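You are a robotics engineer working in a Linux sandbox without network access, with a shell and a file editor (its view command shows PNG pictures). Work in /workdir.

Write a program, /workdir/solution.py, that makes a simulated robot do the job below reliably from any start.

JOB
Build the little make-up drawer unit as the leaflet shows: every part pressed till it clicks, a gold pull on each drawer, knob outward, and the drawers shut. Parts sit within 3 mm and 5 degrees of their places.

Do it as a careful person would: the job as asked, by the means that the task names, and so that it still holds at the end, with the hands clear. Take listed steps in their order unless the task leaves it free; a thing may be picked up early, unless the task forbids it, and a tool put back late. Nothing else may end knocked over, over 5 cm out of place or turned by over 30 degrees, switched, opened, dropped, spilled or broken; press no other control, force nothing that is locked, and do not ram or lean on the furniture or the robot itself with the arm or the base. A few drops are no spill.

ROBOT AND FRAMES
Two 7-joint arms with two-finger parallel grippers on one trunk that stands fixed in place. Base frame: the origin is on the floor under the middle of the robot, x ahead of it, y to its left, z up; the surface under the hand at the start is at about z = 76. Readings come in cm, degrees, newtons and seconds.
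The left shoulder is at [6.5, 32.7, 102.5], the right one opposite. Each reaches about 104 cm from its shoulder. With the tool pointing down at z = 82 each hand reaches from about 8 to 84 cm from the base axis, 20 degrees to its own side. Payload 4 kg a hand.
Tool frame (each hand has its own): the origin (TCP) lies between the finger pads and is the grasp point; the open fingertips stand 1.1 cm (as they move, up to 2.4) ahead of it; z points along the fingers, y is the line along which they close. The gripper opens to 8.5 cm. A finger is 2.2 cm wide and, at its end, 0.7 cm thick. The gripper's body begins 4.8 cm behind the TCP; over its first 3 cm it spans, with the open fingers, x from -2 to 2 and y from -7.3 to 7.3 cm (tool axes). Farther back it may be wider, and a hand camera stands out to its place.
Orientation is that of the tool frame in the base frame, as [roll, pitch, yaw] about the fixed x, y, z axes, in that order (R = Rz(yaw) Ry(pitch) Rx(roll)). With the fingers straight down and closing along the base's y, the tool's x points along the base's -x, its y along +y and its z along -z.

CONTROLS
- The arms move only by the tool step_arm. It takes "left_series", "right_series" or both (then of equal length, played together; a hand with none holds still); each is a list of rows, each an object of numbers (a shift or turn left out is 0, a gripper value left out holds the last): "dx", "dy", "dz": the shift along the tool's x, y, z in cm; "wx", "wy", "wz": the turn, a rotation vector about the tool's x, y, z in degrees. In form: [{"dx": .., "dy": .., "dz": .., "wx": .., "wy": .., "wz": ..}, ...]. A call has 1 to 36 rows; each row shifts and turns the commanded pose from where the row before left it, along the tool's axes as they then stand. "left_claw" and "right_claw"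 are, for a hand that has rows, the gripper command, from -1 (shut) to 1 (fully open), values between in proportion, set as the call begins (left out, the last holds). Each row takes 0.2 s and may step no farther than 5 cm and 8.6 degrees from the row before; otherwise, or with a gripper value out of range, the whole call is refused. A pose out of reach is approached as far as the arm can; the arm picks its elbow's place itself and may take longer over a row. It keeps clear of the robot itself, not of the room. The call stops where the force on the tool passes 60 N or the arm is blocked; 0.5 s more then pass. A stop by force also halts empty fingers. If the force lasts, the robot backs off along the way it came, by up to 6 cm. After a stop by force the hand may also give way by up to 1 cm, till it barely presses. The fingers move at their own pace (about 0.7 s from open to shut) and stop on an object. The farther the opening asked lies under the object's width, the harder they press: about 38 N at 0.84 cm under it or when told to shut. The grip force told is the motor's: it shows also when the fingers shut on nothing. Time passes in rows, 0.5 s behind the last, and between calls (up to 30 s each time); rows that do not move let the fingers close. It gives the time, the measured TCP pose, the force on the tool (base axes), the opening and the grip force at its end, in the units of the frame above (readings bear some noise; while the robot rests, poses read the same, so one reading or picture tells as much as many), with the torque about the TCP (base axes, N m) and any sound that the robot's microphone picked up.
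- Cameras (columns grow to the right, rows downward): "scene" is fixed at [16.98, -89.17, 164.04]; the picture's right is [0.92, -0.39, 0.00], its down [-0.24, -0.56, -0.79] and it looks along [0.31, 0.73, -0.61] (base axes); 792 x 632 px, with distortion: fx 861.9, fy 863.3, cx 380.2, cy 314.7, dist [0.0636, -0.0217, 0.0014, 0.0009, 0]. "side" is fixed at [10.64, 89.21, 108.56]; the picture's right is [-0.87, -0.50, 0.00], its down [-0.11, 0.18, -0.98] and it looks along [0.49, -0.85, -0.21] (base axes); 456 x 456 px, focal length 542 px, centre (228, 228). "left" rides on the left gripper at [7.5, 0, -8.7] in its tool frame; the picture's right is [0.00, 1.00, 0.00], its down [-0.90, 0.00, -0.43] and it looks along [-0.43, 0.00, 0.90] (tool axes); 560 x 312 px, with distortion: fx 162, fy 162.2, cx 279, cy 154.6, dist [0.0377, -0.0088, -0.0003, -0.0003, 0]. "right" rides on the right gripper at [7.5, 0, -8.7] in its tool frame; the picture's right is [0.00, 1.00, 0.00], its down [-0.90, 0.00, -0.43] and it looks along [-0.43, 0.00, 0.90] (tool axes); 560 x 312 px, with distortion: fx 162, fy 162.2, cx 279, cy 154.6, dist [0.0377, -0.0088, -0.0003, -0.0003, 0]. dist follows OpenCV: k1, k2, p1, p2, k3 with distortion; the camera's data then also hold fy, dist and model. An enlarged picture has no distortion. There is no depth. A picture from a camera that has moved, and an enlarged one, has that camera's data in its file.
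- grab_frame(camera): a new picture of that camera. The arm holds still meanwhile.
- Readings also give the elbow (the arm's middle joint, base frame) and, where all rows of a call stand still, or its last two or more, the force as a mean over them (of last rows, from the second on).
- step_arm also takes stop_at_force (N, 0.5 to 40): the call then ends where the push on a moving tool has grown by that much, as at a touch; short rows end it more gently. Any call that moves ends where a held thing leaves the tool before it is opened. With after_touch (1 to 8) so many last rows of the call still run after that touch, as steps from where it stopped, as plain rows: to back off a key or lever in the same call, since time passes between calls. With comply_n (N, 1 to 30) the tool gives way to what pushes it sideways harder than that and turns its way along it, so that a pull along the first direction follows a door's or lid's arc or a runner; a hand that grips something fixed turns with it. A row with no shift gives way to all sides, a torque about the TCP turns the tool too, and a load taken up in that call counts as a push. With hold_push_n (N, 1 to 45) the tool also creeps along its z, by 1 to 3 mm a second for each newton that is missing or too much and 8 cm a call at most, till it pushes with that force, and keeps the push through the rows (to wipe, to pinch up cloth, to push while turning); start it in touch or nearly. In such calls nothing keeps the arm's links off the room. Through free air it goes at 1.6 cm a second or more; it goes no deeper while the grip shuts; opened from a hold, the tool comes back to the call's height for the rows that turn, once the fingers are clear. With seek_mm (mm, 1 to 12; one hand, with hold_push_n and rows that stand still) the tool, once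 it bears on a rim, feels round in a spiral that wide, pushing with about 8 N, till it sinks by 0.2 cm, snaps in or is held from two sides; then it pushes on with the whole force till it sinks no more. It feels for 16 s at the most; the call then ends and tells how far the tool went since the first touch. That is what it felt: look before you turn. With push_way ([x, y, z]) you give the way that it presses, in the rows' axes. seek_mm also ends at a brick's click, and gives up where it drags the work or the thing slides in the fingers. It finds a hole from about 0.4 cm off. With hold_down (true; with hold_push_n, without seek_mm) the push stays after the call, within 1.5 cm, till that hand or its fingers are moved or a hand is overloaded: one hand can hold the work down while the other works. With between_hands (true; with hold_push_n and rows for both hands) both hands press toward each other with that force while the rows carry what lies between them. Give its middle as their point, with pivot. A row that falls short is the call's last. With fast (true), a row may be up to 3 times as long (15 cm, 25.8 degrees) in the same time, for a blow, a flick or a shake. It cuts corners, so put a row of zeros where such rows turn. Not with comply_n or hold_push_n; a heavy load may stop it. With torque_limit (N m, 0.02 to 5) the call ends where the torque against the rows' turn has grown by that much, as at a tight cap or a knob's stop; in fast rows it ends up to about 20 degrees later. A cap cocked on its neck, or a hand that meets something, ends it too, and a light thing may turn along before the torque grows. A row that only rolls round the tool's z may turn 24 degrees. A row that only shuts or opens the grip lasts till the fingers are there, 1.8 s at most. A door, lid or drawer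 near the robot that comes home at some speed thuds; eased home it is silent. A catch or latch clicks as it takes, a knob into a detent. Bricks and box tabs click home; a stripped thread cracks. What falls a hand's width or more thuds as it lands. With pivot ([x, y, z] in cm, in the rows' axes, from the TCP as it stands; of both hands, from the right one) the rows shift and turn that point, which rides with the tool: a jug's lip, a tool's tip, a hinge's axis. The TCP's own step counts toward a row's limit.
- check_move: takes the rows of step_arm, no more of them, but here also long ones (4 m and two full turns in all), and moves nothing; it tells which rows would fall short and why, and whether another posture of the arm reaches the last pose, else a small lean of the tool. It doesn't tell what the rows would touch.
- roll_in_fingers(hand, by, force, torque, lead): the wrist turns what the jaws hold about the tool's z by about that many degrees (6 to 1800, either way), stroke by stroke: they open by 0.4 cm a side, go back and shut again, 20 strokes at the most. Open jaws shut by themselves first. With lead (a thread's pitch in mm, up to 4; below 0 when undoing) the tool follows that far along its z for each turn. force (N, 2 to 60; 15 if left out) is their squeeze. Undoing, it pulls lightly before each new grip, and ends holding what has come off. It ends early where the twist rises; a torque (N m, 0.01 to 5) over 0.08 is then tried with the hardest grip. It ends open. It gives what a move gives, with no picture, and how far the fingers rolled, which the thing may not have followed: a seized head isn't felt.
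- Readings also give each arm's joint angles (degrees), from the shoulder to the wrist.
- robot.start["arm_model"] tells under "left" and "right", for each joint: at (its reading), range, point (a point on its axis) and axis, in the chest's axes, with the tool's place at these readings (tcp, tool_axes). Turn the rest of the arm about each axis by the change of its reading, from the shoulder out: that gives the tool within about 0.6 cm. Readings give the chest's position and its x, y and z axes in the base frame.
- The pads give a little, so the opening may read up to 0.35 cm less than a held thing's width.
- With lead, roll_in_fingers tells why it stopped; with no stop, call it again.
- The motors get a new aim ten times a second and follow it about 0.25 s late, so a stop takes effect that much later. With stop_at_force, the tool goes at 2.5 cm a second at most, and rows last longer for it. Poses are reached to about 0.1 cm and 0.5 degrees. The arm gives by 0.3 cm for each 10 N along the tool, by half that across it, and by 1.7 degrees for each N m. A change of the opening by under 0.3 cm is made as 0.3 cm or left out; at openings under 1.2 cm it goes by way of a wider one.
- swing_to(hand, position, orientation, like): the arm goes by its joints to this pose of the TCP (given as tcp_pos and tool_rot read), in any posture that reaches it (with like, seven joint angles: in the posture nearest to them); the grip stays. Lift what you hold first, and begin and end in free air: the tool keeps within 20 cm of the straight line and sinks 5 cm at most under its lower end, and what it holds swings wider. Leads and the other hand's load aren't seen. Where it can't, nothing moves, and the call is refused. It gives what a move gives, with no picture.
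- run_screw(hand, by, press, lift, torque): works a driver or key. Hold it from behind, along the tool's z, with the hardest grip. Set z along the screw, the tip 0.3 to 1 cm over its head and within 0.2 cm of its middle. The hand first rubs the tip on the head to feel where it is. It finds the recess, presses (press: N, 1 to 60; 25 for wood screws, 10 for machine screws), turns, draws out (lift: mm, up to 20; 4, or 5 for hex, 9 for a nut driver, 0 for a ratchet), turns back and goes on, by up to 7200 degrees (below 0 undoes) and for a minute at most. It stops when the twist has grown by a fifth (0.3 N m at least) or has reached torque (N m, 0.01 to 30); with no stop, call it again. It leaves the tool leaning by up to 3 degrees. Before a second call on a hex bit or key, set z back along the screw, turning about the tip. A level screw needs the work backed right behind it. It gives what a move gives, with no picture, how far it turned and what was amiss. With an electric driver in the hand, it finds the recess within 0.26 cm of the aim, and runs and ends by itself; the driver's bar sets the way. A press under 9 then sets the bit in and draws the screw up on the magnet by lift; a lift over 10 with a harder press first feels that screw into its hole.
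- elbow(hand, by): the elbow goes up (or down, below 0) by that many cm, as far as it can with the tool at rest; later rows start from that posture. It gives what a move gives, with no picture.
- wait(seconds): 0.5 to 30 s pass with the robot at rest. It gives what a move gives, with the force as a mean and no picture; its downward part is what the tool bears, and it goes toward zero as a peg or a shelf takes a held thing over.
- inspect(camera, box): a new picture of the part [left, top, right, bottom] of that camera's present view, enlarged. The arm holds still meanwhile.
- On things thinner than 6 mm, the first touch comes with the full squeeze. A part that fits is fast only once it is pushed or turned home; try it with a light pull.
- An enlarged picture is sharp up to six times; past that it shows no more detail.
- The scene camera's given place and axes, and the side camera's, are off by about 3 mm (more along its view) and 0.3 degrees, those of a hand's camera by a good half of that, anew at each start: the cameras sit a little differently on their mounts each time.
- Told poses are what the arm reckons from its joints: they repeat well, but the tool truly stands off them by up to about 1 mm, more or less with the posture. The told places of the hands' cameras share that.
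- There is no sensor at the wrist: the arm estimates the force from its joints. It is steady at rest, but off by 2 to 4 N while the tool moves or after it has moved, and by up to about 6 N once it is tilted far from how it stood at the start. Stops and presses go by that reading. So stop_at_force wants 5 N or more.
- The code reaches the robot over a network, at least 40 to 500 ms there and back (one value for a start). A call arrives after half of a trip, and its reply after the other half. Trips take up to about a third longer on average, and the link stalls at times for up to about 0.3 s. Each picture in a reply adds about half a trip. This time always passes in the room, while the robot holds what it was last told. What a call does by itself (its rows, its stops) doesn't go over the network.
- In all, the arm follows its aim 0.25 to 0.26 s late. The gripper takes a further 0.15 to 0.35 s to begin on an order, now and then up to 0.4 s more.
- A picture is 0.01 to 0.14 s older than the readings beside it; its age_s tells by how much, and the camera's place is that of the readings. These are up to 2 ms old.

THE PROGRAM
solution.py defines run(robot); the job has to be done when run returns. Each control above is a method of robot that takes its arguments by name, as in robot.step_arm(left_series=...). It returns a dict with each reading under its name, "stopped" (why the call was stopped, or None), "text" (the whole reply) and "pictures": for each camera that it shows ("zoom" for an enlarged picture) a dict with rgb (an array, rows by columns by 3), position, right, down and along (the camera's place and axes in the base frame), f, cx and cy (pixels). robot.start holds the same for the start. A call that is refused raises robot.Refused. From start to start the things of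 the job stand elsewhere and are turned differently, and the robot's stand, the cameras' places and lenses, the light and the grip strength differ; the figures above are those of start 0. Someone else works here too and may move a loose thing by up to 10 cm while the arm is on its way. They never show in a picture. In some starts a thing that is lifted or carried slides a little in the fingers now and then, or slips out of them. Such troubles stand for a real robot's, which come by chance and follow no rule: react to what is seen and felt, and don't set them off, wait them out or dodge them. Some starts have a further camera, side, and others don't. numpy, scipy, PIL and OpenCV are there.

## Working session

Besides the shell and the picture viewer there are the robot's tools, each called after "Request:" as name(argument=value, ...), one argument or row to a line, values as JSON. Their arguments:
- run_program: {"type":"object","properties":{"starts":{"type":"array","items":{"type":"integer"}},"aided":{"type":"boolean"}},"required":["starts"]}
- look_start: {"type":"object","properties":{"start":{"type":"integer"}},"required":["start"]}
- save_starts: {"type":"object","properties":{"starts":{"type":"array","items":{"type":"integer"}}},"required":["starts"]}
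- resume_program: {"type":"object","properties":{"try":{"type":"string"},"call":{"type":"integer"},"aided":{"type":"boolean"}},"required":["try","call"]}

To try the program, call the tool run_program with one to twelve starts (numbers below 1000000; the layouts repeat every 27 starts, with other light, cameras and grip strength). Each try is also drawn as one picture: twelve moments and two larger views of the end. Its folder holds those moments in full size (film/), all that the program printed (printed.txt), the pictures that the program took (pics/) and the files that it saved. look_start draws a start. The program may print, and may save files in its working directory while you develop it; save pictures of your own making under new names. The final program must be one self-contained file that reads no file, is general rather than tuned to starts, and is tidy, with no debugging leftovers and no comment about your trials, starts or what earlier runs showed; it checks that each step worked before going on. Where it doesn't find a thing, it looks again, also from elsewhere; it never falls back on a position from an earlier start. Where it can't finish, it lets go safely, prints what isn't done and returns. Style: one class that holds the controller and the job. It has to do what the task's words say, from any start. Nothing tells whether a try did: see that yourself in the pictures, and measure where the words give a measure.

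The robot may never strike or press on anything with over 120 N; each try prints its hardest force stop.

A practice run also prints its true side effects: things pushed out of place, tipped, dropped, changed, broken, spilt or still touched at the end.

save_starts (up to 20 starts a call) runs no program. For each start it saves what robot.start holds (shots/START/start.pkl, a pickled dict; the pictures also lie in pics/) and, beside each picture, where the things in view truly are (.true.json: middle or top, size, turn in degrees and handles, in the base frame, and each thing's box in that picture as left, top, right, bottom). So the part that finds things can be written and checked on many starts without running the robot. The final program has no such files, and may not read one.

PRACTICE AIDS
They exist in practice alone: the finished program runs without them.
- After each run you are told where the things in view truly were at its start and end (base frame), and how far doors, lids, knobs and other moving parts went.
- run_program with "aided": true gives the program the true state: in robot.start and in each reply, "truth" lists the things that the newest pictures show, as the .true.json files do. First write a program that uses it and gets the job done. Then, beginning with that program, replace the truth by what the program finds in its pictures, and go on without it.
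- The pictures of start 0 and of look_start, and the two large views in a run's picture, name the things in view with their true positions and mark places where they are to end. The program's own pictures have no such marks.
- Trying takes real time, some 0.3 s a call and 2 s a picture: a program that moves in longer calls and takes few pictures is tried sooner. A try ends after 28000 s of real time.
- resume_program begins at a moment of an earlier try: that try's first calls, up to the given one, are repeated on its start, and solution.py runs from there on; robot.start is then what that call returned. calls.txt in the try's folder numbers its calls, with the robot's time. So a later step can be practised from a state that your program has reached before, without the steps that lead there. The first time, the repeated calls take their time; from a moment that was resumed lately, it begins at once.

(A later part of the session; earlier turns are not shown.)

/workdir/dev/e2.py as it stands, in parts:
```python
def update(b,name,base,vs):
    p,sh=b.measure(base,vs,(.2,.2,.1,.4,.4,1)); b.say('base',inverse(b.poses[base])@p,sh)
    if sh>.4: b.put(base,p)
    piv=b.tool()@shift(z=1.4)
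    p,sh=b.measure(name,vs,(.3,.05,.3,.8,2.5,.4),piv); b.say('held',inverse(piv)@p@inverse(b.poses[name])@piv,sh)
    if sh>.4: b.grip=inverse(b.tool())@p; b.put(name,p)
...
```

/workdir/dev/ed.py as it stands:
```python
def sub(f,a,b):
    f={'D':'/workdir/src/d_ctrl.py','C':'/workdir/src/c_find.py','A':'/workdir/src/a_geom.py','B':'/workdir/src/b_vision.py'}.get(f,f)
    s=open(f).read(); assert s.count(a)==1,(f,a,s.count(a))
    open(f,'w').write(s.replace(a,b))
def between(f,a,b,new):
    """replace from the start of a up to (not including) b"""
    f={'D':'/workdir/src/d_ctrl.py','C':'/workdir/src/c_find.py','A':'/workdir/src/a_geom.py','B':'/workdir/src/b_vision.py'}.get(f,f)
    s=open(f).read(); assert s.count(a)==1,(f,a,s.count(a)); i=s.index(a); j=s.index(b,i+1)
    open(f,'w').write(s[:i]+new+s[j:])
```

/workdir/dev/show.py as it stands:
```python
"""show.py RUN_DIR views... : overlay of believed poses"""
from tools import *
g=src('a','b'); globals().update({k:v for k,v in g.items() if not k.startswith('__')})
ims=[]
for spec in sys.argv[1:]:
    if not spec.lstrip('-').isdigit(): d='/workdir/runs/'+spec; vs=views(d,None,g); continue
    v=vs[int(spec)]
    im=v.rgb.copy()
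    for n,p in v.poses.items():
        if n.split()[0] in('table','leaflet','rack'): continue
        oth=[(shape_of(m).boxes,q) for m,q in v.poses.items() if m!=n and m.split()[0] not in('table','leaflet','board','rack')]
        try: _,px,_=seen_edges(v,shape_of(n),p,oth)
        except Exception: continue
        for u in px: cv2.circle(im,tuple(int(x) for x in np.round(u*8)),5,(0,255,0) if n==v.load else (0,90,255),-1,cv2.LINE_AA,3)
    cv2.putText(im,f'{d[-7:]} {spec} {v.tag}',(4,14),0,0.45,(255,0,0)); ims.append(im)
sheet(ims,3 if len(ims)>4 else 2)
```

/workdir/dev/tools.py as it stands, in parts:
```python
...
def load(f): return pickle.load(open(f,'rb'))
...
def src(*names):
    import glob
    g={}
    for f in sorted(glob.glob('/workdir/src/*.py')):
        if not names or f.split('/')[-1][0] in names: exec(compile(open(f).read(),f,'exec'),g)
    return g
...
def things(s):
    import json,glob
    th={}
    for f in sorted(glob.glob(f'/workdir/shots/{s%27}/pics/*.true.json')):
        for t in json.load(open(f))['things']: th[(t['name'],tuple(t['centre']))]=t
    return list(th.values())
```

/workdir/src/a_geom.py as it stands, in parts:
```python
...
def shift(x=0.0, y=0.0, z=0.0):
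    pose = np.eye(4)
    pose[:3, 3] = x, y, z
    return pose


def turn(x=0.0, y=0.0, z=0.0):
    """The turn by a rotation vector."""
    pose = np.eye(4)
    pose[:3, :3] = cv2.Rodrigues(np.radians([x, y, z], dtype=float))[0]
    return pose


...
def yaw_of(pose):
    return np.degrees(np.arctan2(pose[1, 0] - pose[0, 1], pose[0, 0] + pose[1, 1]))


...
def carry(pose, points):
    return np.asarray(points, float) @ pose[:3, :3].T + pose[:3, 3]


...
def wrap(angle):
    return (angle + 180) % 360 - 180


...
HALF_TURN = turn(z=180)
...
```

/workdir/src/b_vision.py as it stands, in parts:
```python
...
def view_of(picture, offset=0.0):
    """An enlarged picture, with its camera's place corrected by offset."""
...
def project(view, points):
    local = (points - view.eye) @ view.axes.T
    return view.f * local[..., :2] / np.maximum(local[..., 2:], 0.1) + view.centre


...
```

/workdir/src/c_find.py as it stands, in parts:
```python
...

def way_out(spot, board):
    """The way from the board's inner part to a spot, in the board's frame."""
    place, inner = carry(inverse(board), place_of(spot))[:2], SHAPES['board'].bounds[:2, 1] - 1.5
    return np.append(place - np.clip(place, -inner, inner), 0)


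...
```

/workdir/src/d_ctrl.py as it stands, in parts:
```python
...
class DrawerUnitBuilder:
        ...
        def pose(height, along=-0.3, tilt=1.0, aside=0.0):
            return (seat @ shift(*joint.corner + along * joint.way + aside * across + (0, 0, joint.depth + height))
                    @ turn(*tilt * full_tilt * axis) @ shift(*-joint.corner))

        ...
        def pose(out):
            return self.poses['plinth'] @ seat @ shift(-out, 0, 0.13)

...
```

View /workdir/view/a.png

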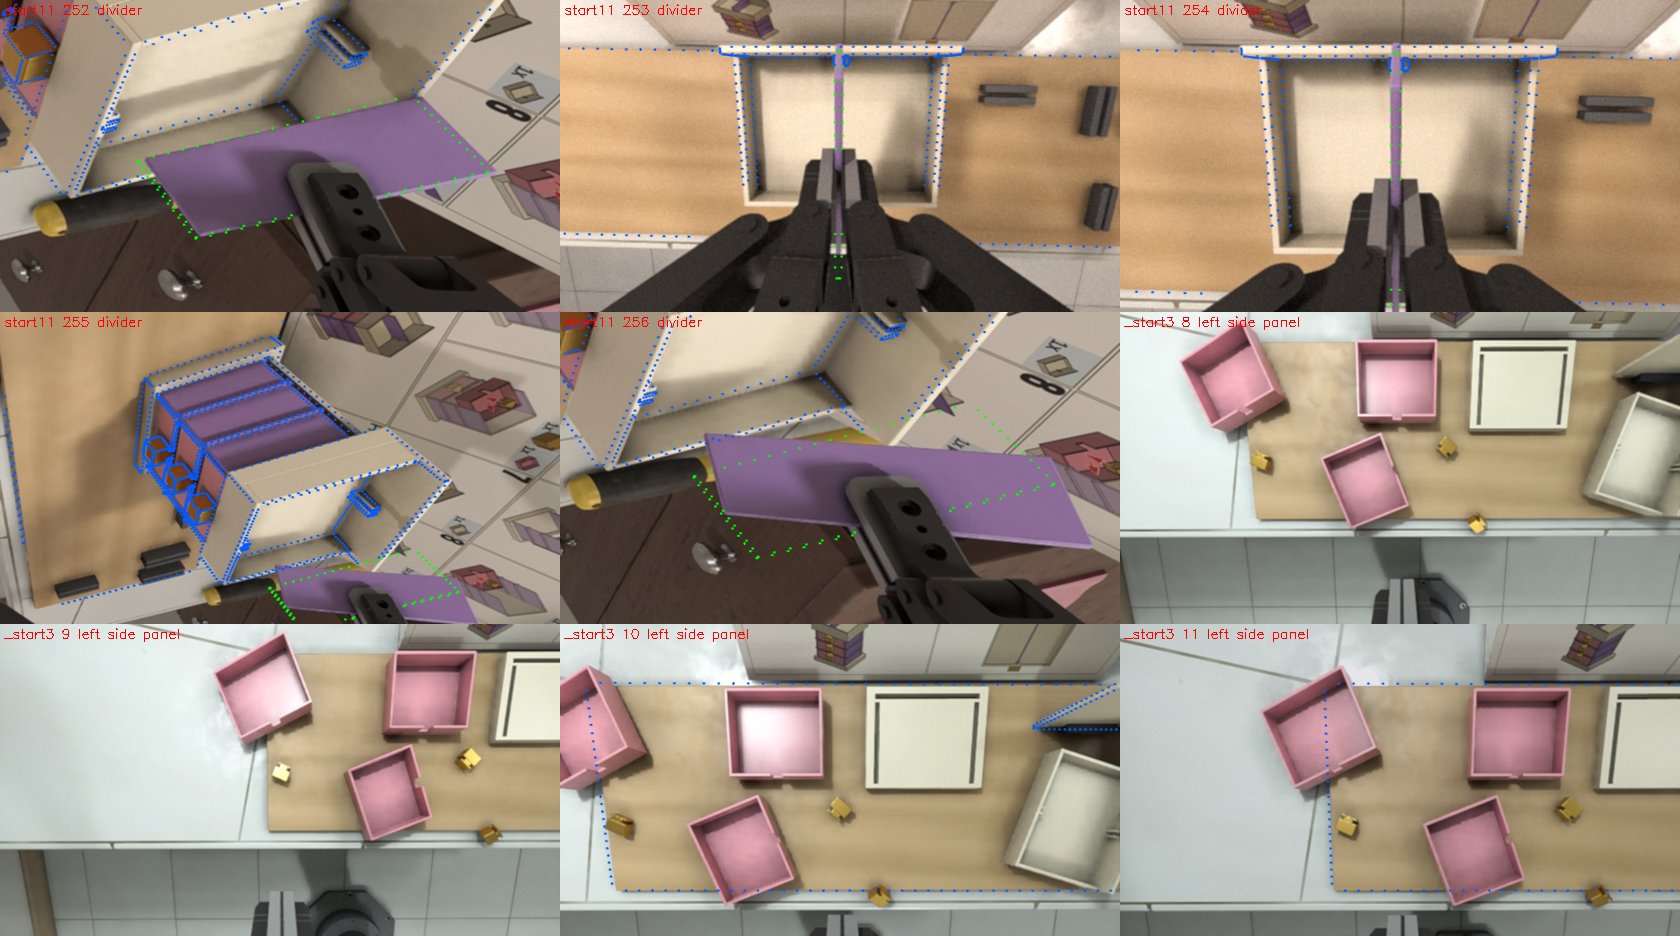

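```bash
cd /workdir && p(){ echo "--- $1"; sed -n "$2p" runs/016_start$1/log.txt | cut -c1-250; }; p 11 866,893 | sed -E 's/q=\[[^]]*\]//'; p 11 382,386 | sed -E 's/q=\[[^]]*\]//'; p 11 594,598| grep view;  p 11 690,694| grep view; cd dev; python3 show.py 016_start11 $(sed -n '382,386p;594,598p;690,694p' ../runs/016_start11/log.txt | grep view | awk '{print $3}') 158 244 248
```

```text
--- 11
pressed [-3.1 -2.  26.1] True
  #610 r t=1282.8 n=6  p=[67.1, -1.88, 92.76] r=[-179.3, -21.1, 0.8] F=[1.4, -1.2, 0.8] w=0.0   
  #611 r t=1285.1 n=7  p=[65.54, -2.02, 97.39] r=[-179.7, -20.1, 0.9] F=[1.6, -1.0, -1.6] w=0.0   
PLAN divider right 1.68 0.55 [  -0.36   -0.      4.39 -178.46    0.    -23.49]
  #612 r t=1289.4 n=14 {'right_claw': -0.6705882352941176} p=[53.89, -35.36, 85.48] r=[-179.7, -14.9, 0.0] F=[1.9, -0.9, -0.9] w=1.4   
  #613 view 244 r divider
measure divider 1 [-0.45 -0.05  0.03  0.02 -0.01 -0.24] 0.85
  #614 r t=1293.1 n=7 {'stop_at_force': 12} p=[54.65, -35.39, 81.17] r=[-179.7, -14.9, 0.0] F=[2.5, -2.6, 0.4] w=1.4   
  #615 r t=1295.4 n=5 {'right_claw': -1.0} p=[54.66, -35.43, 81.19] r=[-179.8, -14.9, -0.4] F=[1.4, -2.8, -0.4] w=0.29   
  #616 r t=1297.3 n=5  p=[54.66, -35.44, 83.75] r=[-179.7, -14.9, -0.5] F=[0.5, -1.5, -0.4] w=0.29   
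  #617 r t=1303.4 n=21  p=[67.62, -1.93, 99.07] r=[-179.6, -15.3, 0.5] F=[3.2, 0.2, 0.9] w=0.29   
  #618 view 245 r divider
  #619 view 246 r divider
measure plinth 2 [-0.03  0.05 -0.11  0.07  0.16 -0.11] 0.74587226
  #620 view 247 l divider
measure plinth 1 [ 0.31 -0.15  0.01 -0.36 -0.3   0.33] 0.6657285
  #621 view 248 l divider
measure divider 2 [ 0.31  0.    0.2  -0.08 -0.43  0.02] 0.71934724
  #622 r t=1308.1 n=4  p=[67.32, -1.89, 98.01] r=[-179.4, -16.3, 0.4] F=[2.3, -0.1, 6.6] w=0.29   
  #623 view 249 r divider
  #624 view 250 r divider
measure plinth 2 [-0.05 -0.02  0.01 -0.02  0.12  0.08] 0.76048476
  #625 view 251 l divider
measure plinth 1 [ 0.35 -0.15  0.02 -0.38 -0.41  0.27] 0.6558724
  #626 view 252 l divider
measure divider 2 [ 0.02  0.01 -0.   -0.07  0.48  0.08] 0.68441194
  #627 r t=1312.9 n=4  p=[67.44, -1.95, 98.08] r=[-179.1, -12.5, 0.4] F=[5.6, 0.5, 5.9] w=0.29   
creep [-0.36 -0.02 -0.61 -0.44  1.53  0.43]
--- 11
  #266 l t=544.2 n=5  p=[62.13, 23.5, 98.86] r=[179.8, -15.0, 0.1] F=[0.7, 0.1, 1.3] w=0.0   
  #267 view 103 l middle drawer
  #268 l t=547.4 n=8  p=[62.05, 37.55, 98.79] r=[179.8, -15.0, 0.2] F=[1.0, 0.7, 0.9] w=0.0   
  #269 view 104 l middle drawer
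examined pull 3 [71.2 30.4 77.7  0.   0.   0. ] [71.61 31.18 78.06 -0.9  82.23 -1.4 ] 0.63361585 [0.5, 0.48, 0.42, 0.39, 0.37]
  #417 view 163 l top drawer
  #419 view 164 l top drawer
  #497 view 199 l top drawer
  #499 view 200 l top drawer
```

View /workdir/view/a.png

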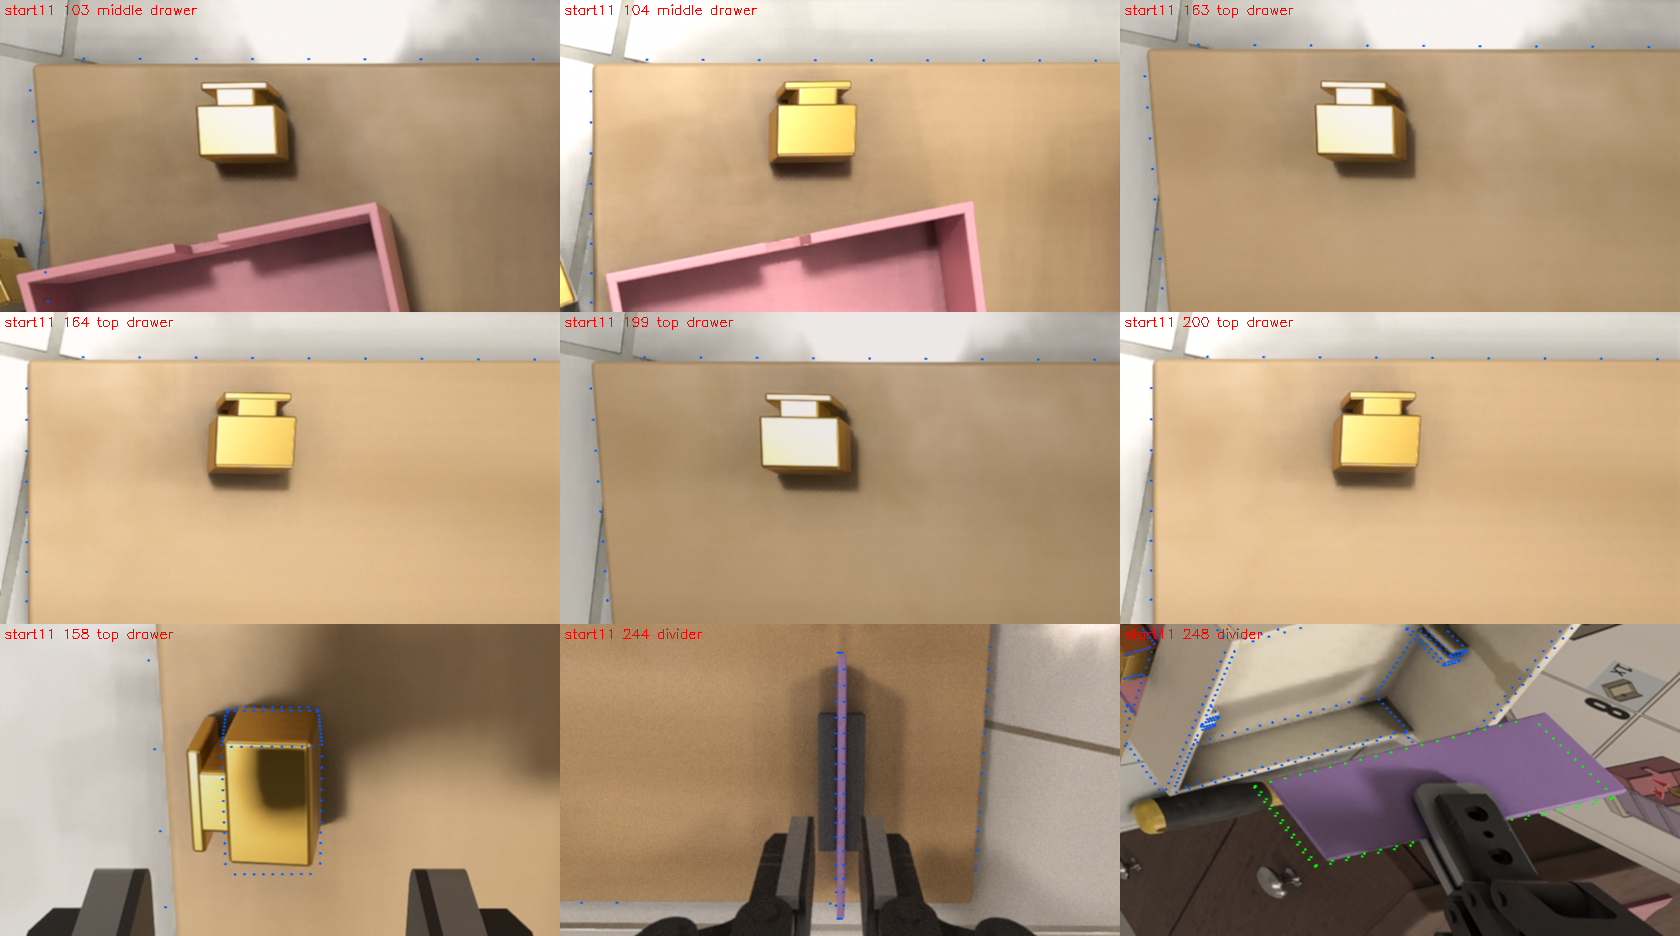

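```bash
cd /workdir && grep -h "out of reach" runs/01[56]_*/log.txt | grep -v SETBACK | sed -E 's/.*(q=)/\1/' | cut -c1-600; for s in 6 7 8; do grep -A1 -E "PLAN drawer.*-7\.|PLAN drawer.*-171" runs/016_start$s/log.txt | cut -c1-200; done; grep -h " q=" runs/01[56]_*/log.txt | python3 -c "
import sys,re,numpy as np
Q={'l':[],'r':[]}
for l in sys.stdin:
    m=re.match(r'\s+#\d+ (\w) .*q=(\[[^]]*\])',l); Q[m[1]].append(eval(m[2]))
for h,q in Q.items(): print(h,np.percentile(q,[0,1,50,99,100],axis=0))"; python3 -c "
import pickle; s=pickle.load(open('/workdir/shots/0/start.pkl','rb'))
for h in('left','right'): print([j['range'] for j in s['arm_model'][h]['joints']] if 'joints' in s['arm_model'][h] else s['arm_model'][h])"
```

```text
q=[-89, -43, -128, 113, -31, 18, -13]  ["left hand out of reach, approached as far as the arm can: row 15 (row 15: the arm would meet the robot's body; short by 0.3 cm and 6.0 degrees)"]
q=[-89, -44, -128, 113, -30, 18, -14]  ["left hand out of reach, approached as far as the arm can: row 15 (row 15: the arm would meet the robot's body; short by 0.3 cm and 6.0 degrees)"]
PLAN drawer 2 left 1.79 0.9 [  -7.31   -0.      3.9  -171.67    0.    -54.13]
  #224 l t=447.6 n=19 {'left_claw': -0.0117647058823529} p=[40.63, -1.84, 84.32] r=[-178.7, -33.8, -2.8] F=[1.8, 1.0, -1.7] w=4.23 q=[-90, -41, -136, 116, 4, 13, -60]  
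--
PLAN drawer 2 left 1.17 0.9 [ -10.56    0.      3.51 -171.67    0.    -54.13]
  #262 l t=497.9 n=18 {'left_claw': -1.0} p=[49.61, -2.22, 85.62] r=[-179.7, -35.0, -0.6] F=[2.4, 0.5, -1.7] w=0.0 q=[-101, -43, -137, 106, -5, 15, -45]  
--
PLAN drawer 3 left 1.56 0.9 [  -7.31   -0.      3.9  -171.67    0.    -54.13]
  #317 l t=615.4 n=19 {'left_claw': -0.0117647058823529} p=[41.84, -1.85, 84.57] r=[-173.4, -29.8, -15.0] F=[2.4, 0.5, -0.7] w=4.23 q=[-89, -43, -128, 113, -31, 18, -13]  ["left hand out of reach, app
--
PLAN drawer 3 left 1.45 0.9 [  -7.31   -0.      3.9  -171.67    0.    -54.13]
  #334 l t=658.5 n=8 {'left_claw': -0.0117647058823529} p=[41.3, -1.67, 84.47] r=[179.8, -33.9, -2.2] F=[3.9, 0.3, -1.4] w=4.23 q=[-90, -41, -133, 116, -8, 11, -48]  
--
PLAN drawer 1 left 1.52 0.9 [  -7.31   -0.      3.9  -171.67    0.    -54.13]
  #418 l t=803.9 n=19 {'left_claw': -0.0117647058823529} p=[41.76, -1.99, 84.35] r=[-173.0, -29.8, -15.3] F=[2.1, -0.8, -0.9] w=4.2 q=[-89, -44, -128, 113, -30, 18, -14]  ["left hand out of reach, app
--
PLAN drawer 1 left 1.43 0.9 [  -7.31   -0.      3.9  -171.67    0.    -54.13]
  #435 l t=847.2 n=8 {'left_claw': -0.0117647058823529} p=[41.17, -1.99, 84.53] r=[-179.9, -33.6, -1.9] F=[2.6, -0.2, 0.1] w=4.17 q=[-89, -41, -134, 116, -6, 13, -50]  
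PLAN drawer 3 left 1.79 0.9 [  -7.31   -0.      3.9  -171.67    0.    -54.13]
  #202 l t=403.3 n=19 {'left_claw': -0.0117647058823529} p=[40.42, -1.99, 84.49] r=[-179.7, -34.9, 0.5] F=[-0.3, -3.9, 1.1] w=4.25 q=[49, 37, -22, 116, 78, 46, -132]  
PLAN drawer 3 left 1.87 0.9 [  -7.31   -0.      3.9  -171.67    0.    -54.13]
  #202 l t=348.6 n=19 {'left_claw': -0.0117647058823529} p=[39.73, -1.77, 84.48] r=[-179.6, -34.9, 0.8] F=[-1.6, 0.4, -1.3] w=4.23 q=[35, 43, -45, 116, 85, 61, -136]  
--
PLAN drawer 1 left 1.7 0.9 [  -7.31   -0.      3.9  -171.67    0.    -54.13]
  #308 l t=525.3 n=9 {'left_claw': -0.0117647058823529} p=[39.78, -2.21, 84.35] r=[-179.9, -34.7, 0.8] F=[-1.3, 1.4, -2.2] w=4.2 q=[43, 39, -32, 116, 81, 52, -134]  
--
PLAN drawer 2 left 1.64 0.9 [  -7.31   -0.      3.9  -171.67    0.    -54.13]
  #396 l t=656.9 n=9 {'left_claw': -0.0117647058823529} p=[39.83, -1.84, 84.34] r=[179.9, -35.0, -0.2] F=[-0.7, -0.7, -1.6] w=4.2 q=[54, 35, -15, 118, 77, 41, -132]  
l [[-162.   -59.  -153.    14.   -62.     5.  -146. ]
 [-140.8  -50.  -142.    34.   -37.    14.  -134. ]
 [   4.    47.   -46.    86.    41.    66.   -33. ]
 [  55.    76.    -2.   118.    90.   102.8  105. ]
 [  83.   101.    21.   125.   109.   118.   133. ]]
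r [[ -70.    -12.   -100.     14.    -34.     15.   -150.  ]
 [ -49.     -3.25  -64.     20.    -32.     23.   -122.25]
 [   6.     45.    -20.     73.     17.     64.    -35.  ]
 [  54.75   80.     11.    124.     86.     90.     93.  ]
 [  70.     86.     33.    128.    121.     98.    133.  ]]
{'at': [121.37, -40.57, 74.82, 91.61, 39.49, 98.52, 135.95], 'range': [[-175.0, 175.0], [-126.0, 126.0], [-175.0, 175.0], [2.0, 145.0], [-175.0, 175.0], [-117.0, 117.0], [-175.0, 175.0]], 'point': [[6.0, 33.0, -12.84], [6.46, 32.72, 0.0], [14.13, 44.07, 15.98], [20.86, 55.44, 32.36], [35.29, 40.8, 35.87], [42.81, 33.51, 37.44], [42.82, 33.5, 20.7]], 'axis': [[0.0, 0.0, -1.0], [0.8539, -0.5205, 0.0], [0.3386, 0.5554, 0.7596], [0.6052, 0.4896, -0.6277], [0.7107, -0.6875, 0.149], [0.6951, 0.7189, 0.0014], [0.0016, 0.0005, -1.0]], 'slides': [False, False, False, False, False, False, False], 'tcp': [42.84, 33.51, 6.49], 'tool_axes': [[-1.0, -0.0002, -0.0016], [-0.0002, 1.0, 0.0005], [0.0016, 0.0005, -1.0]]}
{'at': [14.94, 20.77, -23.92, 71.16, 8.31, 89.71, 142.5], 'range': [[-175.0, 175.0], [-126.0, 126.0], [-175.0, 175.0], [2.0, 145.0], [-175.0, 175.0], [-117.0, 117.0], [-175.0, 175.0]], 'point': [[6.0, -33.0, -12.84], [6.14, -33.52, 0.0], [13.51, -32.21, 19.67], [20.34, -29.79, 39.43], [36.49, -16.6, 39.42], [44.88, -10.14, 39.37], [44.88, -10.13, 22.62]], 'axis': [[0.0, 0.0, 1.0], [-0.2578, 0.9662, 0.0], [-0.3427, -0.0914, -0.935], [-0.6019, 0.7855, 0.1438], [-0.7933, -0.6088, 0.005], [-0.6088, 0.7933, -0.0008], [-0.0005, 0.0006, 1.0]], 'slides': [False, False, False, False, False, False, False], 'tcp': [44.89, -10.14, 8.42], 'tool_axes': [[-1.0, 0.0, -0.0005], [0.0, 1.0, -0.0006], [0.0005, -0.0006, -1.0]]}
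```

```bash
cd /workdir/dev && python3 - <<'EOF'
from ed import *
sub('C','def way_out(spot, board):','''def notch_contrast(views, pose):
    """How much the middle of a drawer's front wall stands out from the wall on either side of it."""
    across, total = np.linspace(-2, 2, 41), 0.0
    flanks = np.abs(across) > 0.95
    for view, z in itertools.product(views, (3.0, 2.6, 2.2, 1.8)):
        pixels = project(view, carry(pose, [(-4.55, y, z) for y in across])).astype(np.float32)
        tones = cv2.remap(view.tones, pixels[None], None, cv2.INTER_LINEAR, borderMode=cv2.BORDER_REPLICATE)[0]
        slope, mean = np.polyfit(across[flanks], tones[flanks], 1)
        unevenness = np.linalg.norm(tones - mean - np.outer(across, slope), axis=1)
        middle, beside = unevenness[np.abs(across) < 0.7].mean(), unevenness[flanks].mean()
        total += max(0, middle - 2 * beside) / (middle + 0.03)
    return total / len(views)


def way_out(spot, board):''')
EOF
cat > t7.py <<'EOF'
from tools import *
import glob,re
g=src('a','b','c'); globals().update({k:v for k,v in g.items() if not k.startswith('__')})
res=[]
for d in sorted(glob.glob('/workdir/runs/01[456]_*')):
    L=open(d+'/log.txt').read().split('\n'); last=[]
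    for l in L:
        m=re.match(r'\s+#\d+ view (\d+)',l)
        if m: last=last[-1:]+[int(m[1])]
        if l.startswith('examined drawer'):
            nums=re.findall(r'\[([^]]*)\]',l); p=np.array(nums[1].split(),float); pose=shift(*p[:3])@turn(*p[3:])
            vs=[]
            for i in last:
                v=load(d+'/v%03d.pkl'%i); w=view_of(dict(rgb=v['rgb'],position=v['eye'],right=v['axes'][0],down=v['axes'][1],along=v['axes'][2],f=v['f'],cx=v['centre'][0],cy=v['centre'][1])); vs.append(w)
            T=[t for t in (v['truth'] or things(int(d.split('start')[1]))) if 'pink' in t['name']]; t=min(T,key=lambda t:np.linalg.norm(np.array(t['centre'][:2])-p[:2]))
            if np.linalg.norm(np.array(t['centre'][:2])-p[:2])>1: continue
            if abs(wrap(t['yaw']+90-yaw_of(pose)))>90: pose=pose@HALF_TURN
            res.append((notch_contrast(vs,pose),notch_contrast(vs,pose@HALF_TURN),d[-11:],last))
res.sort(key=lambda r:r[0]-r[1]); print(len(res))
for r in res[:8]: print(np.round(r[:2],2),r[2:])
print(np.percentile([r[0] for r in res],[0,5,50]),np.percentile([r[1] for r in res],[50,95,100]))
EOF
python3 t7.py
```

```text
75
[3.76 1.51] ('/016_start6', [163, 164])
[2.56 0.25] ('/014_start3', [16, 17])
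[3.68 1.32] ('/015_start0', [194, 195])
[2.96 0.52] ('/016_start8', [141, 142])
[2.86 0.36] ('/015_start1', [20, 21])
[2.94 0.37] ('015_start16', [131, 132])
[2.77 0.1 ] ('/015_start0', [16, 17])
[2.78 0.08] ('/016_start9', [16, 17])
[2.56074402 2.85825038 3.16890744] [0.07870588 0.36094494 1.51452691]
```

```bash
cd /workdir && wc -l src/*.py && grep -n "def notch_contrast\|def way_out" src/c_find.py && grep -n "    def " src/d_ctrl.py | awk '{printf "%s%s ", $1, $3}' | sed 's/(self[^ ]*//g' && python3 -m py_compile solution.py && tail -6 solution.py
```

```text
  309 src/a_geom.py
  152 src/b_vision.py
  113 src/c_find.py
  793 src/d_ctrl.py
 1367 total
85:def notch_contrast(views, pose):
99:def way_out(spot, board):
48:__init__ 64:family 68:root 71:loose 74:put 80:attach 84:forget 88:doubt 93:bodies 98:things 101:outline 106:call 114:tool 120:force 123:opening 126:path 144:move 166:go 172:nudge 175:resync 182:creep 192:follow 198:travel 204:is_clear(tool): 207:routes(): 224:park 227:unwind 235:use 242:look 264:look_at 267:calibrate 280:measure 289:correct 297:sight 312:ready_arms 319:overview 329:find_fixtures 341:close_views 351:examine 360:trial(name, 374:likelier_way_up 382:find_scattered 397:missing(kind): 408:survey 419:choose_grasp 425:effort_at(hand, 454:approach 463:pick 475:let_go 481:set_down 494:free_places 509:plan_for 524:put_aside 542:clear 559:height_over 563:hook_in 569:pose(height, 585:feel_in 596:press 606:mount 612:over(height): 640:fit_part 657:fit_tray 673:slide_in 675:pose(out): 698:stands_out 710:shut 721:fit_drawer 741:recover 758:carry_out 773:build 792:note     except Exception: b.say(traceback.format_exc()); print('EXC')

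def main(b):
    b.tag='cal'; b.build(); b.tag='end'
    for h in SIDES: b.look_at('plinth',hand=h)
    b.say('DONE',_tm.process_time())
```

```bash
cd /workdir && wc -l src/* && cat src/a_geom.py
```

```text
  309 src/a_geom.py
  152 src/b_vision.py
  113 src/c_find.py
  793 src/d_ctrl.py
 1367 total
"""Builds the make-up drawer unit: panels, pulls, drawers, top tray and divider.

Lengths are in cm, angles in degrees, poses are 4 x 4 matrices in the base frame. The frame of a part has
x toward its back, y to its left and z up.
"""
import itertools
from functools import partial
from types import SimpleNamespace as Record

import cv2
import numpy as np
from scipy import ndimage
from scipy.spatial.transform import Rotation


# ---------------------------------------------------------------- poses

def shift(x=0.0, y=0.0, z=0.0):
    pose = np.eye(4)
    pose[:3, 3] = x, y, z
    return pose


def turn(x=0.0, y=0.0, z=0.0):
    """The turn by a rotation vector."""
    pose = np.eye(4)
    pose[:3, :3] = cv2.Rodrigues(np.radians([x, y, z], dtype=float))[0]
    return pose


def inverse(pose):
    return np.linalg.inv(pose)


def place_of(pose):
    return pose[:3, 3]


def rotvec_of(pose):
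    return Rotation.from_matrix(pose[:3, :3]).as_rotvec(degrees=True)


def yaw_of(pose):
    return np.degrees(np.arctan2(pose[1, 0] - pose[0, 1], pose[0, 0] + pose[1, 1]))


def tilt_of(pose):
    return np.degrees(np.arccos(np.clip(pose[2, 2], -1, 1)))


def level(pose):
    return shift(*place_of(pose)) @ turn(z=yaw_of(pose))


def carry(pose, points):
    return np.asarray(points, float) @ pose[:3, :3].T + pose[:3, 3]


def gap_between(a, b):
    """The distance and the angle between two poses."""
    return np.linalg.norm(place_of(a) - place_of(b)), np.linalg.norm(rotvec_of(inverse(a) @ b))


def unit(v):
    return v / np.maximum(np.linalg.norm(v, axis=-1, keepdims=True), 1e-9)


def wrap(angle):
    return (angle + 180) % 360 - 180


DOWN = turn(y=180)
HALF_TURN = turn(z=180)
OVER = turn(x=180)


# ---------------------------------------------------------------- the kit

def mirrored(box):
    """A box (x0, x1, y0, y1, z0, z1) and its mirror image in y."""
    x0, x1, y0, y1, z0, z1 = box
    return [box, (x0, x1, -y1, -y0, z0, z1)]


def corners_of(boxes):
    return np.array([c for box in boxes for c in itertools.product(*np.reshape(box, (3, 2)))])


def clearance(boxes, pose, other_boxes, other_pose):
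    """How far two sets of boxes are apart at least; negative where they overlap."""
    first, second = pose[:3, :3].T, other_pose[:3, :3].T
    crossed = np.cross(first[:, None], second).reshape(9, 3)
    axes = np.vstack([first, second, unit(crossed[np.linalg.norm(crossed, axis=1) > 0.02])])
    (middles, radii), (other_middles, other_radii) = (
        (carry(p, b.mean(-1)) @ axes.T, (b[..., 1] - b[..., 0]) @ np.abs(axes @ p[:3, :3]).T / 2)
        for b, p in ((boxes, pose), (other_boxes, other_pose)))
    return (np.abs(middles[:, None] - other_middles) - radii[:, None] - other_radii).max(-1).min()


def room(movers, things):
    """The least clearance between two lists of boxes with their poses."""
    return min((clearance(*mover, *thing) for mover in movers for thing in things), default=np.inf)


def solid(boxes, density=5, bevel=0.02):
    """A union of boxes, with points along its edges and the normals of the two faces that meet there."""
    boxes = np.reshape(boxes, (-1, 3, 2)).astype(float)
    cuts = [np.unique(boxes[:, axis].round(4)) for axis in range(3)]
    middles = np.stack(np.meshgrid(*((c[1:] + c[:-1]) / 2 for c in cuts), indexing='ij'), -1)[..., None, :]
    filled = np.pad(((middles > boxes[..., 0]) & (middles < boxes[..., 1])).all(-1).any(-1), 1)
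    rows = []
    for along in range(3):
        a, b = (along + 1) % 3, (along + 2) % 3
        cells = filled.transpose(a, b, along)
        for i, j in itertools.product(range(len(cuts[a])), range(len(cuts[b]))):
            start = 0
            for kind, run in itertools.groupby(map(tuple, cells[i:i + 2, j:j + 2, 1:-1].reshape(4, -1).T)):
                end = start + len(list(run))
                low, high, start = cuts[along][start], cuts[along][end], end
                if sum(kind) not in (1, 3):
                    continue
                convex = sum(kind) == 1
                signs = (1 if convex else -1) * (1 - 2 * np.array(divmod(kind.index(convex), 2)))
                for t in np.linspace(low, high, int(density * np.sqrt(high - low)) + 3)[1:-1]:
                    axes = np.eye(3)[[a, b, along]]
                    rows.append((np.array([cuts[a][i], cuts[b][j], t]) @ axes, axes[2],
                                 signs[0] * axes[0], signs[1] * axes[1], convex))
    points, tangents, first, second, convex = map(np.array, zip(*rows))
    bounds = np.stack([boxes[..., 0].min(0), boxes[..., 1].max(0)], 1)
    return Record(boxes=boxes, bounds=bounds, corners=corners_of([bounds]), points=points, tangents=tangents,
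                  normals=(first, second), convex=convex, bevel=bevel * convex)


def joined(shapes, poses):
    """One shape made of several that are turned by right angles at most."""
    boxes = np.vstack([np.sort(carry(p, s.boxes.transpose(0, 2, 1)).transpose(0, 2, 1)) for s, p in zip(shapes, poses)])
    tangents, first, second = (np.vstack([v @ p[:3, :3].T for v, p in zip(vectors, poses)])
                               for vectors in zip(*((s.tangents, *s.normals) for s in shapes)))
    return Record(boxes=boxes, points=np.vstack([carry(p, s.points) for s, p in zip(shapes, poses)]), tangents=tangents,
                  normals=(first, second), convex=np.concatenate([s.convex for s in shapes]),
                  bevel=np.concatenate([s.bevel for s in shapes]))


SHAPES = {
    'plinth': solid([(-5.6, 5.6, -7, 7, 0, 0.6), (-5.6, 4.25, -5.45, 5.45, 0.6, 1.6), (-5.6, -5.15, -7, 7, 0.6, 1.6),
                     (3.95, 4.25, -7, 7, 0.6, 1.6), (4.85, 5.6, -7, 7, 0.6, 1.6),
                     *mirrored((-5.6, 5.6, 6.05, 7, 0.6, 1.6))], bevel=0),
    'side': solid([(-4.5, 4.5, -0.25, 0.25, 0, 12.2), (-4.5, 4.5, -0.64, 0.64, 4.27, 4.45),
                   (-4.5, 4.5, -0.64, 0.64, 7.77, 7.97)]),
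    'back': solid([(-0.25, 0.25, -6, 6, 0, 12.2)]),
    'drawer': solid([(-4.7, 4.7, -5.4, 5.4, 0, 0.3), (4.4, 4.7, -5.4, 5.4, 0, 3), (-4.7, -4.4, -5.4, 5.4, 0, 1.4),
                     *mirrored((-4.7, -4.4, 0.65, 5.4, 0, 3)), *mirrored((-4.7, 4.7, 5.1, 5.4, 0, 3))]),
    'pull': solid([(-1.075, 0.425, -1.2, 1.2, -0.8, 0.8), (0.425, 0.825, -0.6, 0.6, -0.8, 0.8),
                   (0.825, 1.075, -1.0, 1.0, -0.8, 0.8)], density=7, bevel=0.05),
    'tray': solid([(-5.6, 5.6, -7, 7, 0, 1.3), (-5.6, -5.2, -7, 7, 0, 3.2), (5.2, 5.6, -7, 7, 0, 5.2),
                   *mirrored((-5.6, 5.6, 6.6, 7, 0, 3.2)), *mirrored((-5.2, -4.6, 0.2, 0.5, 0, 3.2)),
                   *mirrored((4.6, 5.2, 0.2, 0.5, 0, 3.2))]),
    'divider': solid([(-5.15, 5.15, -0.15, 0.15, 0, 3.4)]),
    'rack': solid([(-3.2, 3.2, -1.1, 1.1, 0, 1.6)]),
    'board': solid([(-12.5, 12.5, -40, 40, -0.9, 0)]),
    'table': solid([(-60, 60, -90, 90, -5, 0)], density=0),
    'leaflet': solid([(0, 5, -22, 22, 0, 31)], density=0),
}


def kind_of(name):
    return name.split()[0]


def shape_of(name):
    return SHAPES[kind_of(name)]


# ---------------------------------------------------------------- the hand and the arm

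CAMERA_MOUNT = np.array([7.5, 0.0, -8.7])
CAMERA_AXES = np.array([[0, 1, 0], [-0.9029, 0, -0.4299], [-0.4299, 0, 0.9029]])
SHOULDERS = {'left': np.array([6.0, 33.0, 102.5]), 'right': np.array([6.0, -33.0, 102.5])}
SIDES = {'left': 1, 'right': -1}
OTHER_HAND = {'left': 'right', 'right': 'left'}
UPPER_ARM, FOREARM, WRIST_TO_TCP, MAX_STRETCH = 42.1, 31.4, 30.95, 72.8
FULL_OPENING = 8.5


def fingertip(opening):
    """How far the fingertips stand ahead of the TCP."""
    return 2.4 - 5.715 + np.sqrt(5.715 ** 2 - (opening / 2 - 0.6) ** 2)


def pad_boxes(opening):
    half, tip = opening / 2, fingertip(opening)
    return mirrored((-1.1, 1.1, half, half + 0.7, tip - 3.75, tip))


def finger_boxes(opening):
    half, tip = opening / 2, fingertip(opening)
    return pad_boxes(opening) + mirrored((-0.8, 0.8, half + 0.7, half + 1.35, tip - 4.2, tip - 0.65))


def body_boxes(opening):
    half, tip = opening / 2, fingertip(opening)
    return [*mirrored((-1.8, 1.8, half, half + 3.3, tip - 6.2, tip - 3.9)),
            (-2, 2, -6.3 - opening / 8, 6.3 + opening / 8, -9, -4.8), (-3.8, 3.8, -4, 4, -30, -10),
            (-5.4, -2.7, -2.2, 2.2, -12, -8.2), (6.3, 10, -1.4, 1.4, -12.3, -8.2), (3, 7.5, -4.7, 4.7, -17.5, -14.5)]


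def hand_boxes(opening):
    return np.reshape(finger_boxes(opening) + body_boxes(opening), (-1, 3, 2))


def hand_room(tool, width, play, things):
    """The room round the hand as it comes in to a grasp with that much play on either side."""
    coming = [(hand_boxes(width + 2 * play), tool @ shift(z=-back)) for back in (0, 2, 4)]
    return room([*coming, (hand_boxes(width + 0.6), tool)], things)


def pad_outline():
    """The straight edges of the wide open pads, whose ends are rounded."""
    tip = fingertip(FULL_OPENING) - 0.25
    pads = solid(mirrored((-1.1, 1.1, 4.25, 4.93, tip - 3.5, tip)), density=15, bevel=0)
    (x, _, z), (_, across, lengthwise) = pads.points.T, np.abs(pads.tangents.T) > 0.5
    keep = lengthwise & (z < tip - 0.5) & (z > tip - 2.5) | across & (z > tip - 1) & (x > 0)
    return Record(boxes=pads.boxes, points=pads.points[keep], tangents=pads.tangents[keep],
                  normals=[n[keep] for n in pads.normals], convex=pads.convex[keep], bevel=pads.bevel[keep])


def posture(hand, tool):
    """With the elbow up and a little outward: how far the arm is stretched, and the bend and twist of its wrist."""
    axis = tool[:3, 2]
    arm = place_of(tool) - WRIST_TO_TCP * axis - SHOULDERS[hand]
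    stretch = np.linalg.norm(arm)
    length, ahead = min(stretch, UPPER_ARM + FOREARM), unit(arm)
    outward = SIDES[hand] * unit(np.array([-ahead[1], ahead[0], 0]))
    up = unit(np.array([0, 0, 1]) - ahead[2] * ahead)
    part = (length ** 2 + FOREARM ** 2 - UPPER_ARM ** 2) / (2 * length)
    forearm = unit(part * ahead - np.sqrt(max(FOREARM ** 2 - part ** 2, 0)) * (0.94 * up + 0.34 * outward))
    x, y, z = forearm @ tool[:3, :3]
    return stretch, np.degrees(np.arccos(np.clip(z, -1, 1))), np.degrees(np.arctan2(y, x))


def lean_and_heading(tool):
    """A tool's orientation as the lean of its axis from straight down (a rotation vector) and a turn about it."""
    axis = tool[:3, 2]
    lean = unit(np.array([axis[1], -axis[0], 0])) * np.degrees(np.arccos(np.clip(-axis[2], -1, 1)))
    return lean, yaw_of(turn(*-lean) @ tool @ DOWN)


def effort(hand, tool):
    """How awkward a pose is for an arm; infinite where it cannot take it."""
    if tool[2, 2] > -0.45:
        return np.inf
    stretch, bend, twist = posture(hand, tool)
    if not (32 < stretch < MAX_STRETCH and 15 < bend < 112 and abs(twist) < 150):
        return np.inf
    strains = [(stretch - 65) / 4, (abs(twist) - 110) / 25, (bend - 95) / 12, (35 - bend) / 12]
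    return np.sum(np.maximum(strains, 0) ** 2) + 2 * (1 + tool[2, 2])


def within_reach(hand, tool):
    """The pose, drawn in toward the shoulder as far as need be."""
    arm = place_of(tool) - WRIST_TO_TCP * tool[:3, 2] - SHOULDERS[hand]
    excess = np.linalg.norm(arm[:2]) - np.sqrt(max(MAX_STRETCH ** 2 - arm[2] ** 2, 0))
    return shift(*-max(excess, 0) * unit(arm[:2])) @ tool


# ---------------------------------------------------------------- grasps

def pinches(frame, width, leans, room, cost=0.0):
    """Grasps on a wall whose upper edge runs along the frame's x, with room for the fingertips below that edge."""
    grasps = []
    for lean, flip in itertools.product(leans, (0, 180)):
        sag = np.cos(np.radians(lean)) + 1.1 * abs(np.sin(np.radians(lean)))
        pose = frame @ shift(z=-min(1.0, room - sag)) @ turn(y=lean) @ turn(z=flip) @ DOWN
        grasps.append(Record(pose=pose @ shift(z=1 - fingertip(width)), width=width, cost=cost + (lean / 40) ** 2))
    return grasps


def wall_grasps(walls, offsets, width, room, leans=(0, -15, 15, -30, 30, -45, 45)):
    """Grasps along walls given as (x, y, z, yaw) of the middle of their upper edges."""
    return [grasp for *place, yaw in walls for offset in offsets for grasp in
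            pinches(shift(*place) @ turn(z=yaw) @ shift(offset), width, leans, room, (offset / 4) ** 2)]


def pull_grasps():
    """Grasps on a pull from all sides, across any of its three pairs of faces."""
    pairs = [(shift(-0.85), 2.4, 0.5), (shift(-0.3), 2.4, 0.6), (turn(z=90), 2.15, 0.0), (turn(x=90), 1.6, 0.5)]
    return [Record(pose=frame @ turn(y=angle) @ turn(z=flip) @ DOWN @ shift(z=depth - fingertip(width)), width=width,
                   cost=cost + 2 * (0.55 - depth))
            for frame, width, cost in pairs for angle in range(0, 360, 15) for flip in (0, 180)
            for depth in (0.55, 0.25, -0.05)]


GRASPS = {
    'side': wall_grasps([(0, 0, 12.2, 0)], (0, -1.5, 1.5), 0.5, 3),
    'back': wall_grasps([(0, 0, 12.2, 90)], (0, -1, 1, -2, 2), 0.5, 2.2, range(-60, 61, 10)),
    'divider': wall_grasps([(0, 0, 3.4, 0)], (0, -2, 2), 0.3, 1.6),
    'drawer': wall_grasps([(0, 5.25, 3, 0), (0, -5.25, 3, 0), (4.55, 0, 3, 90), (-4.55, 0, 3, 90)],
                          (0, -2.6, 2.6), 0.3, 2.2),
    'tray': wall_grasps([(0, 6.8, 3.2, 0), (0, -6.8, 3.2, 0)], (0, -2.5, 2.5), 0.4, 1.65)
    + wall_grasps([(5.4, 0, 5.2, 90)], (0, -3, 3), 0.4, 1.8),
    'pull': pull_grasps(),
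}
KNOB_GRASPS = [Record(pose=shift(-6.3, 0, 2.45) @ turn(y=-lean) @ HALF_TURN @ DOWN @ shift(z=0.6 - fingertip(2.4)), width=2.4,
                      cost=((lean - 45) / 20) ** 2) for lean in (35, 45, 55)]

TRAY_POKES = [Record(pose=shift(0, 0, 2.3) @ turn(z=heading) @ turn(y=-lean) @ HALF_TURN @ DOWN @ shift(z=-fingertip(0)),
                     width=0.0, cost=(lean / 30) ** 2) for heading in (-40, 0, 40) for lean in (0, 10, 20, 30)]
DRAWER_POKES = [Record(pose=shift(-8.3, 0, 2.2) @ turn(y=-lean) @ HALF_TURN @ DOWN @ shift(-1.1, 0, -fingertip(0)),
                       width=0.0, cost=((lean - 45) / 20) ** 2) for lean in (35, 45, 55)]
```

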